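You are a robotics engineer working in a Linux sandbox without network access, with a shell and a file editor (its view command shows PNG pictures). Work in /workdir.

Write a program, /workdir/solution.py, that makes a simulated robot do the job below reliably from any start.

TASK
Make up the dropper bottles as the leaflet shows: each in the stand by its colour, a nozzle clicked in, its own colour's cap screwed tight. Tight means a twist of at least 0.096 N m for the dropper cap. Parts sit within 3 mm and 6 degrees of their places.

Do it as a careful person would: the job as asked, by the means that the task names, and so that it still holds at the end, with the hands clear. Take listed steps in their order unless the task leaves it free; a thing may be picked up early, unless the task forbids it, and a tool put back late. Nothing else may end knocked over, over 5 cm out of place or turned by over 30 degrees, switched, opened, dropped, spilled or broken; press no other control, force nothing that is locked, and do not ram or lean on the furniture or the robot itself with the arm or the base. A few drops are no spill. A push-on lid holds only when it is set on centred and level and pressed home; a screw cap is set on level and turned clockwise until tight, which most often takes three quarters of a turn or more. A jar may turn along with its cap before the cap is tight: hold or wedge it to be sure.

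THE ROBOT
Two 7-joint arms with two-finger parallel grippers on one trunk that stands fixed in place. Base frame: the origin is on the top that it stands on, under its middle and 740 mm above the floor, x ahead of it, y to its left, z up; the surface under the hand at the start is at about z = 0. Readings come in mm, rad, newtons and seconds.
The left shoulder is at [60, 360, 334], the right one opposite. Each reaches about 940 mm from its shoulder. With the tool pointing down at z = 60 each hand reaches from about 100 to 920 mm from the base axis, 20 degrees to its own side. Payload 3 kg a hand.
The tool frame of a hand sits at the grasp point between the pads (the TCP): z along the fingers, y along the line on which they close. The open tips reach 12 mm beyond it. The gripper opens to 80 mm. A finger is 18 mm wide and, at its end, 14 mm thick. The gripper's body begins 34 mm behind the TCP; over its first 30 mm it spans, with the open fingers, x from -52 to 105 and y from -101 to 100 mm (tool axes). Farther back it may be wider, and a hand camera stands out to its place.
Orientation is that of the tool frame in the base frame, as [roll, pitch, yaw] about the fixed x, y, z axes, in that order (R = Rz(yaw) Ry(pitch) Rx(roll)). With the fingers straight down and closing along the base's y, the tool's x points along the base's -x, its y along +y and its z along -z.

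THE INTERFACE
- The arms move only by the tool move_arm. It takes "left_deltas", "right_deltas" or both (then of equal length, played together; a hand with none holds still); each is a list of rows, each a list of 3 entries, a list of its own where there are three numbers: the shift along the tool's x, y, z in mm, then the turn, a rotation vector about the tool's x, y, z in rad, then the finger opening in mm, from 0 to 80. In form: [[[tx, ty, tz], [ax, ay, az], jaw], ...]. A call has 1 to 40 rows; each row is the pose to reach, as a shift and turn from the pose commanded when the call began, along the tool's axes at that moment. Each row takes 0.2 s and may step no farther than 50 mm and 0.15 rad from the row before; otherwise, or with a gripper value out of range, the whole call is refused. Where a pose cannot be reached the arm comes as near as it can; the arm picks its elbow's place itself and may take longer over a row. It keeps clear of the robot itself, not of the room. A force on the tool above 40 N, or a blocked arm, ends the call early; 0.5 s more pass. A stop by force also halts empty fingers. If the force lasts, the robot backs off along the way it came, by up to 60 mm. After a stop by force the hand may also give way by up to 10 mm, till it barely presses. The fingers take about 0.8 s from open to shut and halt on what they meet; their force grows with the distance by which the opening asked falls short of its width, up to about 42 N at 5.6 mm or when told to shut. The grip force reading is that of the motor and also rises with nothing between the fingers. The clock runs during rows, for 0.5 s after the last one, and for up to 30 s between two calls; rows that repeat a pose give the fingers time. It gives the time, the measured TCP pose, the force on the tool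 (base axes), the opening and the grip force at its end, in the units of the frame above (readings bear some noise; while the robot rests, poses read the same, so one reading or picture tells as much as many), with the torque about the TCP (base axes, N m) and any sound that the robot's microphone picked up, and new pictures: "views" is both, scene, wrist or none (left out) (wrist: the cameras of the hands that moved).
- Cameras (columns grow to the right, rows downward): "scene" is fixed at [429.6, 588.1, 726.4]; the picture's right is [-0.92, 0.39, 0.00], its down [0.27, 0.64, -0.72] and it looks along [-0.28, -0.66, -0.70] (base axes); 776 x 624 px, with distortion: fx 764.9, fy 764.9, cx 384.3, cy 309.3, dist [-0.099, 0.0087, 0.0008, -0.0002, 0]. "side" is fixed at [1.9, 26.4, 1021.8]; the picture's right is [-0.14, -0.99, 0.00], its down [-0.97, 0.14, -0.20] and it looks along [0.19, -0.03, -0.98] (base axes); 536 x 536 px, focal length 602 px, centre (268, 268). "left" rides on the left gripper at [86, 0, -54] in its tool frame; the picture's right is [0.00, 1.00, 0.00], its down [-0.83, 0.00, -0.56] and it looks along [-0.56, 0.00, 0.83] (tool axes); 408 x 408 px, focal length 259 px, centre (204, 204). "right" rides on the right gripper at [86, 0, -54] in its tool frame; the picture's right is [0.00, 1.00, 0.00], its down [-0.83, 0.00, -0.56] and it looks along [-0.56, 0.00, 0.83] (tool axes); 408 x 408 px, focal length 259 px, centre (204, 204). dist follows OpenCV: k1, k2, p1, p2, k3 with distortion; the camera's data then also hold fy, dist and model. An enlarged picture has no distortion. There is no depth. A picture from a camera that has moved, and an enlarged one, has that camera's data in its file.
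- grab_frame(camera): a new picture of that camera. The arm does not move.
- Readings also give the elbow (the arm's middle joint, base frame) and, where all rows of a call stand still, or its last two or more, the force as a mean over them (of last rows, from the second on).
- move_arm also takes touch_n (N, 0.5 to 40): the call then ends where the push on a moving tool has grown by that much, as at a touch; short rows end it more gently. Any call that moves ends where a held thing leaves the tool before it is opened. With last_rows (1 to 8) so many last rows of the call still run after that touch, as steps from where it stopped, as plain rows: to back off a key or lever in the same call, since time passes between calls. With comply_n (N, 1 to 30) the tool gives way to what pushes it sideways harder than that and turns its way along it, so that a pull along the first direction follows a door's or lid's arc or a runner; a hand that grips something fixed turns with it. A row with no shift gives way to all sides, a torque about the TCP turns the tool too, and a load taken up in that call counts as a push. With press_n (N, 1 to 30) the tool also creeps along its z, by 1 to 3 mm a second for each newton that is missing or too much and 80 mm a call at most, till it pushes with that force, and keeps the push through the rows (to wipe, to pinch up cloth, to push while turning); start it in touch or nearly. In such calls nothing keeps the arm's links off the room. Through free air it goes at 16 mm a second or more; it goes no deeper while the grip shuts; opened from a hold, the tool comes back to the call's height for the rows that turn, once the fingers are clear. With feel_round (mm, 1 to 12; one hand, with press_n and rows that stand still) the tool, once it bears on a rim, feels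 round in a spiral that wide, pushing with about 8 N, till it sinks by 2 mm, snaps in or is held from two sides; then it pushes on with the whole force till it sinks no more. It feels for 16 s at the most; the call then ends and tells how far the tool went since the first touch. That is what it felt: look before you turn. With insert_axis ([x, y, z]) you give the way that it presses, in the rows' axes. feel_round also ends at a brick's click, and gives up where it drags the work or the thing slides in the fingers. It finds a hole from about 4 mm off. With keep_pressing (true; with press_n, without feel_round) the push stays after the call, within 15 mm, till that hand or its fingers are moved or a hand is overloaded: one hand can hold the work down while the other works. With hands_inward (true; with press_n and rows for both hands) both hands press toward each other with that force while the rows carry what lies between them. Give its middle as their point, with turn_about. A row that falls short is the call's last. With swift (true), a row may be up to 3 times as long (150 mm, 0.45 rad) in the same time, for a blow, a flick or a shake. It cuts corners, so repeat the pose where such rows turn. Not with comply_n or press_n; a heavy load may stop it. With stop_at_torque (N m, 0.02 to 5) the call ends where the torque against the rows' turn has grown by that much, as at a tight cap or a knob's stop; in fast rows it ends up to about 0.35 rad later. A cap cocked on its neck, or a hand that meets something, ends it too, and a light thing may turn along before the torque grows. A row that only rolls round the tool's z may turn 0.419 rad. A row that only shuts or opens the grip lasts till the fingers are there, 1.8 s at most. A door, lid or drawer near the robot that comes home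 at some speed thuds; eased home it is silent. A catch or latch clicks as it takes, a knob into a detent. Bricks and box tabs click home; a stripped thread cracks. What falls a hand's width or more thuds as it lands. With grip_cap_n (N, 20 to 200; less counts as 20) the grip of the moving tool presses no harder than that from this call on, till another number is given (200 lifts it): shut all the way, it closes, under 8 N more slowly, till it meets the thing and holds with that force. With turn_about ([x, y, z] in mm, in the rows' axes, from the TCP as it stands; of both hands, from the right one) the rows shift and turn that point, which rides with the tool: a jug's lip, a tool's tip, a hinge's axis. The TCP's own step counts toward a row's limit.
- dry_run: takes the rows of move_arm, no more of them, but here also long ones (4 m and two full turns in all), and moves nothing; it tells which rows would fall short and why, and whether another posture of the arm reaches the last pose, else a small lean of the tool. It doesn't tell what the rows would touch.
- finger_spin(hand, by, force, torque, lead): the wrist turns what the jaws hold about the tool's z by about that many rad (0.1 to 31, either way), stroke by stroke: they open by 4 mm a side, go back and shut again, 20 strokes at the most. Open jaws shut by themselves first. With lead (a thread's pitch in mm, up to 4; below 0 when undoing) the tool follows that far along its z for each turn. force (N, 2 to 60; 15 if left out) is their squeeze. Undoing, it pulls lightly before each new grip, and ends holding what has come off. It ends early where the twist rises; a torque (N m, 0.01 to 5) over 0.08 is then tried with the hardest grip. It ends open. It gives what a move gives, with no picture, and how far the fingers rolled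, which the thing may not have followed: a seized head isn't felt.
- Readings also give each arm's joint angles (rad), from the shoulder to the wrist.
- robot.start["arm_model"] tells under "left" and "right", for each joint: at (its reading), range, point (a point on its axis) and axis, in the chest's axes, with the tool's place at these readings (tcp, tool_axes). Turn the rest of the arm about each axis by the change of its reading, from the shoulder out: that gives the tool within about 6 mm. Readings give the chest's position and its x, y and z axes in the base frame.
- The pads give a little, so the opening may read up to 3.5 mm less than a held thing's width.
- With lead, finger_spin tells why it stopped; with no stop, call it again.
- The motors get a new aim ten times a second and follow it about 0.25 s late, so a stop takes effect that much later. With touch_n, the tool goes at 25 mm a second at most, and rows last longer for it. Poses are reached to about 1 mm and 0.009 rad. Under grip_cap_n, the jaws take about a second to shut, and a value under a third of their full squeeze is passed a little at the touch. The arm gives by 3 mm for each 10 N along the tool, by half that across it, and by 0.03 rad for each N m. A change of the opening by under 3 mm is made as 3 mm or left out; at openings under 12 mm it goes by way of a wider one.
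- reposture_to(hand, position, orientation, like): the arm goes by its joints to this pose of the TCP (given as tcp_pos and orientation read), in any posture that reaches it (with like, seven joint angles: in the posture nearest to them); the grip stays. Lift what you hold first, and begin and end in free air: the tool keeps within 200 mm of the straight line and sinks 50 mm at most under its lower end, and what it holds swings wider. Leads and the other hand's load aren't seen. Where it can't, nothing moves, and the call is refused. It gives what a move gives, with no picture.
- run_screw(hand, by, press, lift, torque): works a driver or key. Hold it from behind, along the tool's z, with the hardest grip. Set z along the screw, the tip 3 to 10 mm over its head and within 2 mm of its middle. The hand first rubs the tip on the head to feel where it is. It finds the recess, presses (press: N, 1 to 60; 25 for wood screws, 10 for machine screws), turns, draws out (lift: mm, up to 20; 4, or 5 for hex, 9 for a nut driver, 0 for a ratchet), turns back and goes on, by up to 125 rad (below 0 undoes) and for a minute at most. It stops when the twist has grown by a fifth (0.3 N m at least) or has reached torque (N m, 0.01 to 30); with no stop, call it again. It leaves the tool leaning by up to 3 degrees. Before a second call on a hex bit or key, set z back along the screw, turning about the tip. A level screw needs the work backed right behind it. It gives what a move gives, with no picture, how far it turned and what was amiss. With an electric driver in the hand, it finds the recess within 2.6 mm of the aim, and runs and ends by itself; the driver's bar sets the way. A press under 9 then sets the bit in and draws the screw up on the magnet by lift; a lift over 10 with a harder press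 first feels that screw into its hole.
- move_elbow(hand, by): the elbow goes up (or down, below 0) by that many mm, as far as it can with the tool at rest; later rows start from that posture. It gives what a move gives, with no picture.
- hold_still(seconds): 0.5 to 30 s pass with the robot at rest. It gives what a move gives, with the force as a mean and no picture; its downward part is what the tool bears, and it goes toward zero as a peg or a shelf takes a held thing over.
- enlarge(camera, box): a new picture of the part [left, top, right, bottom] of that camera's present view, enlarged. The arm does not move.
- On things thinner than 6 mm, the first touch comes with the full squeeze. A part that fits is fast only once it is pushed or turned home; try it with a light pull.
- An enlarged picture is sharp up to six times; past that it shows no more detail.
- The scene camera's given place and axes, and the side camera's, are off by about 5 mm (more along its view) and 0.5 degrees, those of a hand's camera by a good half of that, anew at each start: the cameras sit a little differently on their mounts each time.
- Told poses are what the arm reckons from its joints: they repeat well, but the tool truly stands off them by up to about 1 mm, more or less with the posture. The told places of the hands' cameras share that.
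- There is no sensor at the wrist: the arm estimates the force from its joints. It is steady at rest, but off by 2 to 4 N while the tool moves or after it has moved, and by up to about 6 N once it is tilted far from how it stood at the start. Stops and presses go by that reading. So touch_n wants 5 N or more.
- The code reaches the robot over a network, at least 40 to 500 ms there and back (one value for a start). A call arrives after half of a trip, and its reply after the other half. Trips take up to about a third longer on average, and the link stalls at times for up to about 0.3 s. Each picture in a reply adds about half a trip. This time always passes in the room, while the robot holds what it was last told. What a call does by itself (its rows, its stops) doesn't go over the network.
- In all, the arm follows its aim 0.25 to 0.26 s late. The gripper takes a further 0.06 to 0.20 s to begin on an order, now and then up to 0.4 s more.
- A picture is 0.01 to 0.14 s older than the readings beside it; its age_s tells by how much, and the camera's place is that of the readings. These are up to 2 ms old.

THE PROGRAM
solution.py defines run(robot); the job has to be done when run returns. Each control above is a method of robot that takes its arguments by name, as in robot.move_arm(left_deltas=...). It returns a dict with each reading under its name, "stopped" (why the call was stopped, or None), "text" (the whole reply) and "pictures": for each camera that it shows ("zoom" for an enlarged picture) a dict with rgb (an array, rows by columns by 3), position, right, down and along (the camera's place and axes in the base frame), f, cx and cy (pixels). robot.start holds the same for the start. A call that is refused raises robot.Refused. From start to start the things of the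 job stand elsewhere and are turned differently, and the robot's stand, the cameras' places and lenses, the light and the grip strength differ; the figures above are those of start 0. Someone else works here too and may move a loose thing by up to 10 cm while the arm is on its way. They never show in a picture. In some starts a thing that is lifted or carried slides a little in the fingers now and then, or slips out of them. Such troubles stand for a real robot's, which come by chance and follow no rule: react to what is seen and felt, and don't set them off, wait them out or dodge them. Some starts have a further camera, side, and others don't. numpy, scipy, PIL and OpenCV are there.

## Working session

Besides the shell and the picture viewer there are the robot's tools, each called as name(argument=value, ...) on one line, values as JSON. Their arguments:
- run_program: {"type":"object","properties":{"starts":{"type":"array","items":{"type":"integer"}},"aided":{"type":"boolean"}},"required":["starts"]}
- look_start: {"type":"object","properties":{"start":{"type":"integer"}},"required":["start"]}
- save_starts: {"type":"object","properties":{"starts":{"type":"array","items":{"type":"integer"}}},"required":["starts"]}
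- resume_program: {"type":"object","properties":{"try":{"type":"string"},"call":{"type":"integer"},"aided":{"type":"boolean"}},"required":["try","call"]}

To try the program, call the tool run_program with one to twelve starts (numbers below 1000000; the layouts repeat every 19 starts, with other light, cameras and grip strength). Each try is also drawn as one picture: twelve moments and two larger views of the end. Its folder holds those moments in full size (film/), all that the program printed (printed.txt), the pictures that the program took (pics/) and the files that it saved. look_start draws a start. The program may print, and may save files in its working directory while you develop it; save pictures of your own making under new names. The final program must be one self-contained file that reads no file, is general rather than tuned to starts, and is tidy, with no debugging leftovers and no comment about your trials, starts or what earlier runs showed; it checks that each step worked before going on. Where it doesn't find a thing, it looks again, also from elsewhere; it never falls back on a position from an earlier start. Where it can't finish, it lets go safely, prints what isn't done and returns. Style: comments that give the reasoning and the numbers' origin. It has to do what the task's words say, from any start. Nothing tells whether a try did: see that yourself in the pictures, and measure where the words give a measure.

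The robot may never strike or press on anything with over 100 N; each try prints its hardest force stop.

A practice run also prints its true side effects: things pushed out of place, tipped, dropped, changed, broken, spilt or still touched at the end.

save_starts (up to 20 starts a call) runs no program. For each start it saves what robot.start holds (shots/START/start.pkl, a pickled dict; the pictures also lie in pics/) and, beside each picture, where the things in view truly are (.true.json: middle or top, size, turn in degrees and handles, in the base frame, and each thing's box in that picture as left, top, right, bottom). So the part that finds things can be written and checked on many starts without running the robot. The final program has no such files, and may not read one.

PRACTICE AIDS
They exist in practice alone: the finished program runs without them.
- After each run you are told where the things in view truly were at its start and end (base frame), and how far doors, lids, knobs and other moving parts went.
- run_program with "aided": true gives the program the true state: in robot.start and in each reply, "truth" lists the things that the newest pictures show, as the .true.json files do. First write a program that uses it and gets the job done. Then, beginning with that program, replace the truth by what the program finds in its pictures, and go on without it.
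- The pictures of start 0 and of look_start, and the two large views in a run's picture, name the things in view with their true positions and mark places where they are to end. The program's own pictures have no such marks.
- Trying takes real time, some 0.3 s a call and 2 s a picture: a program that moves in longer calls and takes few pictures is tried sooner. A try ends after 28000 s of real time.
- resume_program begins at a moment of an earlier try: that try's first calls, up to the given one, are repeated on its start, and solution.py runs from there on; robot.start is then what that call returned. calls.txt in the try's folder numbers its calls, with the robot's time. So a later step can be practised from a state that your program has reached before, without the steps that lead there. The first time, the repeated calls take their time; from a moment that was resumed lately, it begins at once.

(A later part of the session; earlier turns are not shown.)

```bash
cd /workdir && cat dev/cap2.py; ls runs; tail -42 runs/015*/log.txt | cut -c1-230; tail -12 runs/015*/printed.txt | cut -c1-300
```

```text
def run(robot):
    L, Rt = setup(robot, 1); L.jaw = 36; L.mount = shift(0.99, .13, -2.84) @ MOUNT
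    C = shift(298, -11, 92)
    def capz():
        v = L.look(C[:3, 3], 35); N, s = fit([v], CAP, C, (3, 3, 4, .03, .03, 0), 3); log('CAP', N[:3, 3], N[:3, 2], s, L.opening, L.force, draw('c', [v], CAP, N))
    def back():
        L.grip(40); capz(); room = L.chain.high[6] - L.joints[6] - 0.3
        n = int(room/0.4) + 1
        L.call('move_arm', left_deltas=[[[0, 0, 0], [0, 0, -room*(k+1)/n], 40] for k in range(n)]); L.rest(); capz()
    back(); L.move(shift(z=-5) @ L.tool); total = 0
    L.grip(0, 25)
    L.call('move_arm', left_deltas=[[[0, 0, 0], [0, 0, .3*(k+1)], 0] for k in range(10)], press_n=5, stop_at_torque=0.3); back()
    L.grip(0, 35); out = []
    L.call('move_arm', left_deltas=[[[0, 0, 0], [0, 0, 0], 0]]*8, press_n=18, keep_pressing=True)
    for k in range(60):
        r = L.call('move_arm', left_deltas=[[[0, 0, 0], [0, 0, .06], 0]], press_n=18, keep_pressing=True)
        log('turn', f'{L.joints[6]:.2f} Mz {r["left_moment"][2]:.2f}', L.tool[:3, 3], L.force, L.opening, extra(r) or '')
        if r['stopped'] or np.hypot(*L.force[:2]) > 9: break
    L.grip(40); capz(); L.move(shift(z=70) @ L.tool, 20); draw('done', [L.look()])
002_start0
003_start1
004_start1
005_start0
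005_start15
006_start10
006_start16
006_start3
006_start4
006_start8
007_start1
008_start1
009_start1
010_start1
011_start1
012_start1
013_start1
014_start1
015_start10
016_start0
016_start1
016_start10
016_start11
016_start2
016_start3
016_start4
016_start5
016_start6
016_start7
016_start8
016_start9
1.2 l move_arm  p=[496.7, 123.3, 399.6] F=[1.6, 0.8, 0.0] M=[-0.07, 0.08, -0.01] w=79.9 g=0.0 
2.6 r move_arm  p=[463.3, -287.2, 400.5] F=[-1.4, -0.5, -1.3] M=[-0.02, -0.15, -0.05] w=79.9 g=0.1 
4.4 l reposture_to  p=[349.9, 360.5, 399.9] F=[1.0, 0.4, -2.2] M=[0.0, 0.31, -0.03] w=79.9 g=0.1 
5.8 l move_arm {'grip_cap_n': 200} p=[350.1, 360.4, 399.8] F=[0.9, 0.4, -2.1] M=[0.02, 0.29, -0.05] w=15.8 g=0.0 
8.8 l move_arm {'grip_cap_n': 200} p=[350.1, 360.3, 399.7] F=[0.8, 0.4, -2.1] M=[-0.02, 0.26, -0.04] w=79.9 g=0.0 
12.0 r reposture_to  p=[349.7, -360.3, 399.9] F=[-0.6, 0.5, -0.8] M=[-0.26, -0.1, 0.01] w=79.9 g=0.0 
13.4 r move_arm {'grip_cap_n': 200} p=[350.0, -360.1, 399.5] F=[-0.8, 0.3, -0.1] M=[-0.24, -0.15, 0.0] w=15.6 g=0.1 
16.1 r move_arm {'grip_cap_n': 200} p=[350.0, -360.1, 399.5] F=[-0.8, 0.3, -0.2] M=[-0.25, -0.13, -0.01] w=79.9 g=0.0 
18.4 l reposture_to  p=[350.1, 360.3, 399.7] F=[0.9, 0.4, -2.0] M=[0.01, 0.28, -0.03] w=79.9 g=0.1 
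2.723053455352783
22.7 l reposture_to  p=[349.9, 79.6, 399.7] F=[0.6, 0.1, -1.7] M=[-0.17, 0.13, 0.01] w=79.9 g=0.1 
3.0387511253356934
27.2 l reposture_to  p=[349.9, 360.2, 400.4] F=[2.4, 0.3, -2.7] M=[-0.13, 0.37, 0.02] w=79.9 g=0.1 
28.0 r reposture_to  p=[350.0, -360.0, 399.5] F=[-0.6, 0.3, -0.2] M=[-0.26, -0.12, 0.0] w=79.9 g=0.1 
2.9648680686950684
32.3 r reposture_to  p=[350.1, -79.9, 400.0] F=[-1.1, -1.2, -2.2] M=[0.09, -0.12, -0.11] w=79.9 g=0.1 
2.994553327560425
36.7 r reposture_to  p=[349.3, -360.4, 399.7] F=[0.0, 1.5, 0.0] M=[-0.26, 0.04, 0.14] w=79.9 g=0.1 
```

```bash
cd /workdir && cat dev/cap1.py | head -30; tail -32 runs/014*/log.txt | grep -v move_arm | cut -c1-200; echo; tail -30 runs/013*/log.txt | cut -c1-250
```

```text
def run(robot):
    L, Rt = setup(robot, 1); L.jaw = 0; L.mount = shift(0.99, .13, -2.84) @ MOUNT
    T0 = L.tool
    def raw(d, w=(0, 0, 0), n=1, **kw):
        r = L.call('move_arm', left_deltas=[[[x*(k+1)/n for x in d], [x*(k+1)/n for x in w], L.jaw] for k in range(n)], **kw); L.rest(); return r
    def show(tag, cmd):
        s = inverse(T0) @ L.tool; log('   ', tag, 'cmd', np.array(cmd), 'got', s[:3, 3], rotation_of(s)*1000)
    c = np.zeros(3)
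    for d in [(0,0,0),(0,0,0),(0,0,-.3),(0,0,-.3),(0,0,-.3),(0,0,-.5),(0,0,.5),(0,0,.5),(0,0,0),(.3,0,0),(.3,0,0),(.3,0,0),(-.5,0,0),(-.5,0,0),(0,0,0),(0,0,-20),(0,0,0),(0,0,20),(0,0,0),(0,.5,0),(0,-.5,0)]:
        c += d; raw(d); show('', c)
    raw(list(-c))
    r = L.call('move_arm', left_deltas=[[[0,0,0],[0,0,0],0]]*20, press_n=8, feel_round=3); L.rest(); show('feel', c)
    draw('a', [L.look(carry(L.tool, (0, 0, 30)), 30)])
    for k in range(14):
        L.call('move_arm', left_deltas=[[[0,0,0],[0,0,.1*(j+1)],0] for j in range(3)], press_n=6); show('turn', c)
    draw('b', [L.look(carry(L.tool, (0, 0, 30)), 30)])
turn -0.93 Mz 0.61 [298.6 -11.5  97.3] [-2.5  5.9 16.3] 25.5 
turn -0.98 Mz 0.58 [298.7 -11.5  96.6] [-1.   6.1 17.1] 25.8 
turn -1.03 Mz 0.64 [298.5 -11.4  96.3] [ 0.   4.9 16.4] 26.0 
turn -1.09 Mz 0.45 [298.6 -11.6  96.1] [-2.6  4.9 17.1] 26.0 
turn -1.15 Mz 0.53 [298.6 -11.7  95.7] [-2.   5.9 18. ] 26.0 
turn -1.20 Mz 0.45 [298.6 -11.6  95.3] [-1.9  3.6 16.6] 25.8 
turn -1.24 Mz 0.37 [298.6 -11.6  95. ] [ 1.3  5.  15.9] 25.5 
turn -1.30 Mz 0.38 [298.5 -11.5  94.6] [-0.7  5.4 16. ] 25.1 
turn -1.35 Mz 0.65 [298.5 -11.5  94.3] [-2.   2.9 16.5] 25.3 
turn -1.40 Mz 0.61 [298.6 -11.6  93.6] [-0.2  2.3 17.8] 25.5 
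turn -1.45 Mz 0.63 [298.7 -11.6  93.2] [-1.9  1.5 16.2] 26.0 
turn -1.51 Mz 0.51 [298.4 -11.8  93.1] [-2.6  1.8 16.8] 26.0 
turn -1.56 Mz 0.46 [298.2 -11.8  92.8] [-3.1  2.5 17.5] 26.0 
turn -1.61 Mz 0.48 [298.4 -11.9  92.2] [-2.7  2.4 17.7] 26.0 
turn -1.66 Mz 0.49 [298.6 -11.8  91.9] [-2.2  2.1 17.1] 25.8 
CAP [297.9  -12.3   90.78] [-0.  0.  1.] 0.9154929577464789 39.8 [-1.   0.5 -0.1] 5

CAP [297.76 -11.82  92.  ] [-0.01 -0.05  1.  ] 0.2937062937062937 40.0 [-1.3  1.1 -0.5] 5
363.5 l move_arm  p=[296.8, -10.9, 96.7] F=[-5.0, -0.8, 0.4] M=[-0.17, -0.03, -0.07] w=40.0 g=0.1 
CAP [296.82 -11.75  91.95] [ 0.02 -0.02  1.  ] 0.2222222222222222 39.8 [-4.8 -0.2  1.1] 6
367.3 l move_arm {'grip_cap_n': 20} p=[298.4, -9.3, 95.3] F=[-0.5, 0.6, 0.3] M=[-0.15, -0.13, 0.09] w=0.2 g=0.0 
369.1 l move_arm {'press_n': 5} p=[298.9, -9.3, 93.8] F=[0.3, -0.9, 0.3] M=[-0.1, -0.11, 0.14] w=0.2 g=0.1 
369.9 l move_arm {'press_n': 5} p=[298.3, -9.7, 91.9] F=[-0.8, -0.2, 0.3] M=[-0.02, -0.15, 0.23] w=0.2 g=0.1 
370.6 l move_arm {'press_n': 5} p=[298.9, -9.7, 90.5] F=[-0.6, 0.6, 0.4] M=[-0.17, -0.22, 0.13] w=0.2 g=0.0 
371.4 l move_arm {'press_n': 5} p=[299.0, -9.8, 89.1] F=[-1.2, 1.4, 0.6] M=[-0.19, -0.23, 0.03] w=0.2 g=0.1 
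372.2 l move_arm {'press_n': 5} p=[299.1, -10.1, 87.2] F=[-0.8, 1.7, 0.7] M=[-0.28, -0.16, 0.1] w=0.2 g=0.1 
373.0 l move_arm {'press_n': 5} p=[299.2, -9.3, 85.2] F=[-1.6, 1.1, 0.4] M=[-0.12, -0.19, 0.12] w=0.2 g=0.1 
373.8 l move_arm {'press_n': 5} p=[298.7, -10.0, 84.1] F=[-1.6, 0.4, 1.0] M=[-0.05, -0.15, 0.16] w=0.2 g=0.1 
374.6 l move_arm {'press_n': 5} p=[299.2, -9.5, 82.9] F=[-1.4, -0.1, 0.9] M=[-0.11, -0.24, 0.06] w=0.2 g=0.1 
375.4 l move_arm {'press_n': 5} p=[299.1, -9.6, 81.3] F=[-1.4, 1.0, 0.6] M=[-0.22, -0.18, 0.06] w=0.2 g=0.1 
376.2 l move_arm {'press_n': 5} p=[298.8, -9.9, 79.7] F=[-1.1, 0.7, 0.8] M=[-0.14, -0.06, 0.16] w=0.2 g=0.1 
376.9 l move_arm {'press_n': 5} p=[299.3, -9.3, 78.2] F=[-1.3, 0.5, 0.4] M=[-0.1, -0.26, 0.18] w=0.2 g=0.0 
377.7 l move_arm {'press_n': 5} p=[299.4, -9.3, 77.5] F=[-1.7, 1.1, 2.4] M=[-0.22, -0.3, 0.14] w=0.2 g=0.1 
378.5 l move_arm {'press_n': 5} p=[299.7, -9.5, 78.5] F=[-0.2, 2.0, 4.9] M=[-0.36, -0.3, 0.14] w=0.2 g=0.0 
379.2 l move_arm {'press_n': 5} p=[300.3, -9.3, 78.9] F=[1.6, 3.9, 7.3] M=[-0.39, -0.29, 0.21] w=0.2 g=0.1 
380.0 l move_arm {'press_n': 5} p=[299.7, -9.3, 79.1] F=[1.7, 2.3, 5.5] M=[-0.31, -0.19, 0.21] w=0.2 g=0.0 
380.8 l move_arm {'press_n': 5} p=[299.5, -9.5, 79.1] F=[-1.1, 2.4, 6.1] M=[-0.28, -0.39, 0.15] w=0.2 g=0.0 
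381.6 l move_arm {'press_n': 5} p=[299.9, -9.2, 79.0] F=[-0.9, 2.6, 6.3] M=[-0.26, -0.42, 0.16] w=0.2 g=0.0 
382.3 l move_arm {'press_n': 5} p=[299.3, -8.8, 78.8] F=[-0.8, 1.3, 5.2] M=[-0.08, -0.26, 0.11] w=0.2 g=0.1 
383.1 l move_arm {'press_n': 5} p=[299.4, -9.9, 78.0] F=[-1.9, 1.0, 2.5] M=[-0.19, -0.25, 0.09] w=0.2 g=0.0 
384.0 l move_arm {'press_n': 5} p=[299.1, -9.6, 77.0] F=[-1.8, -0.2, 0.1] M=[-0.05, -0.3, 0.16] w=0.2 g=0.1 
turn 1.34:0.14:93.8 1.17:0.23:91.9 0.98:0.13:90.5 0.79:0.03:89.1 0.62:0.10:87.2 0.44:0.12:85.2 0.24:0.16:84.1 0.08:0.06:82.9 -0.10:0.06:81.3 -0.29:0.16:79.7 -0.45:0.18:78.2 -0.63:0.14:77.5 -0.81:0.14:78.5 -0.99:0.21:78.9 -1.16:0.21:79.1 -1.34:0.15:79
385.2 l move_arm {'grip_cap_n': 200} p=[299.1, -9.6, 77.5] F=[-1.7, -0.6, 0.2] M=[-0.01, -0.29, 0.16] w=40.2 g=0.0 
CAP [299.43 -13.77  91.62] [-0.01 -0.06  1.  ] 0.31313131313131315 40.2 [-1.6 -0.6  0.2] 7
388.9 l move_arm  p=[298.8, -9.4, 76.9] F=[-0.1, 0.0, 0.4] M=[-0.04, -0.16, 0.09] w=40.2 g=0.0 
CAP [297.39 -10.64  90.  ] [-0.01  0.02  1.  ] 0.37735849056603776 40.2 [-0.1 -0.3  1. ] 8
391.4 l move_arm  p=[298.5, -9.0, 146.7] F=[-0.6, 1.1, 0.3] M=[-0.12, -0.11, -0.04] w=40.2 g=0.1 
```

```bash
cd /workdir && grep -h -B1 -A1 "^  z\|snap" runs/009*/log.txt | grep "^  z\|snap" | head -30 | cut -c1-200; grep -h "offered\|inhand\|held\|neck\|seated\|floor\|refit" runs/009*/log.txt | cut -c1-200; cat runs/009*/printed.txt | head -20 | cut -c1-300
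```

```text
(no output)
```

```bash
cd /workdir && grep -l snap runs/*/*.txt; for f in $(grep -l snap runs/*/*.txt | head -1); do grep -h "^  z\|snap" $f | head -24 | cut -c1-200; grep -h "offered\|inhand\|held\|neck\|seated\|floor\|refit" $f | cut -c1-200; done
```

```text
runs/008_start1/log.txt
runs/010_start1/log.txt
runs/011_start1/log.txt
  z 9.233410797806727 [ 0.6 -1.   0.6] 10.8
  z 8.333410797806721 [ 0.9 -0.8  2.2] 10.8
  z 7.933410797806715 [ 0.2 -0.2  4. ] 10.8
  z 7.533410797806738 [0.2 0.2 5. ] 10.8
  z 7.433410797806715 [0.  0.5 6.4] 10.8
  z 6.733410797806727 [-0.3  0.7  8.2] 10.8
  z 6.733410797806727 [-0.4  1.   9.5] 10.8
  z 6.6327822038497715 [-2.  -0.2 11.2] 10.8
  z 6.032782203849777 [-2.2  0.  13.3] 10.8
  z 5.732782203849766 [-1.1  0.6 15.4] 10.8
  z 4.832782203849774 [-1.5  1.3 15.3] 10.8
  z 4.232872091513514 [-1.5  1.3 16.9] 10.8
  z 4.232872091513514 [-2.   1.8 17.8] 10.8
  z 3.832382629147304 [-2.2  2.1 19.7] 10.8
  z 3.4323826291472983 [-2.3  2.5 22. ] 10.8
  z 3.3335284610592453 [-3.1  3.3 22.9] 10.8
176.7 l hold_still {'seconds': 0.5} p=[342.3, 33.4, 96.5] F=[-2.4, 2.2, 17.9] M=[-0.04, -0.04, 0.1] w=10.8 g=24.4  ['heard: snap']
  z -0.36647153894075757 [-2.4  2.2 17.9] 10.8
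  z -0.4664715389407519 [-2.9  3.1 21.3] 10.8
  z -0.667617370852696 [-3.   2.6 23.1] 10.8
  z -0.7682429235147765 [-3.6  1.  23.5] 10.8
  z -0.7682429235147765 [-4.1  2.  26.2] 10.8
  z -0.8695312740554755 [-4.5  2.5 28.7] 10.8
  z -0.8683263797488934 [-5.2  3.3 31.4] 10.8
held [[-0.    1.   -0.03 -0.62]
floor 3.700000000000003 [ 0.1  0.8 -0.5]
neck [-1.06  0.77  3.76] 0.4965986394557823 4
refit [-0.09  0.2   0.  ] 1.0 6
offered [[ 0.02  0.06  1.  ]
inhand [[ 0.05 -0.   -1.  ]
neck [-0.08 -0.19  0.  ] 0.48299319727891155 11
seated [ 0.7  -0.67  0.87] 0.651685393258427 13
refit [-0.54  0.46  0.  ] 0.9328358208955224 16
offered [[ 0.01 -0.    1.  ]
inhand [[ 0.01 -0.   -1.  ]
```

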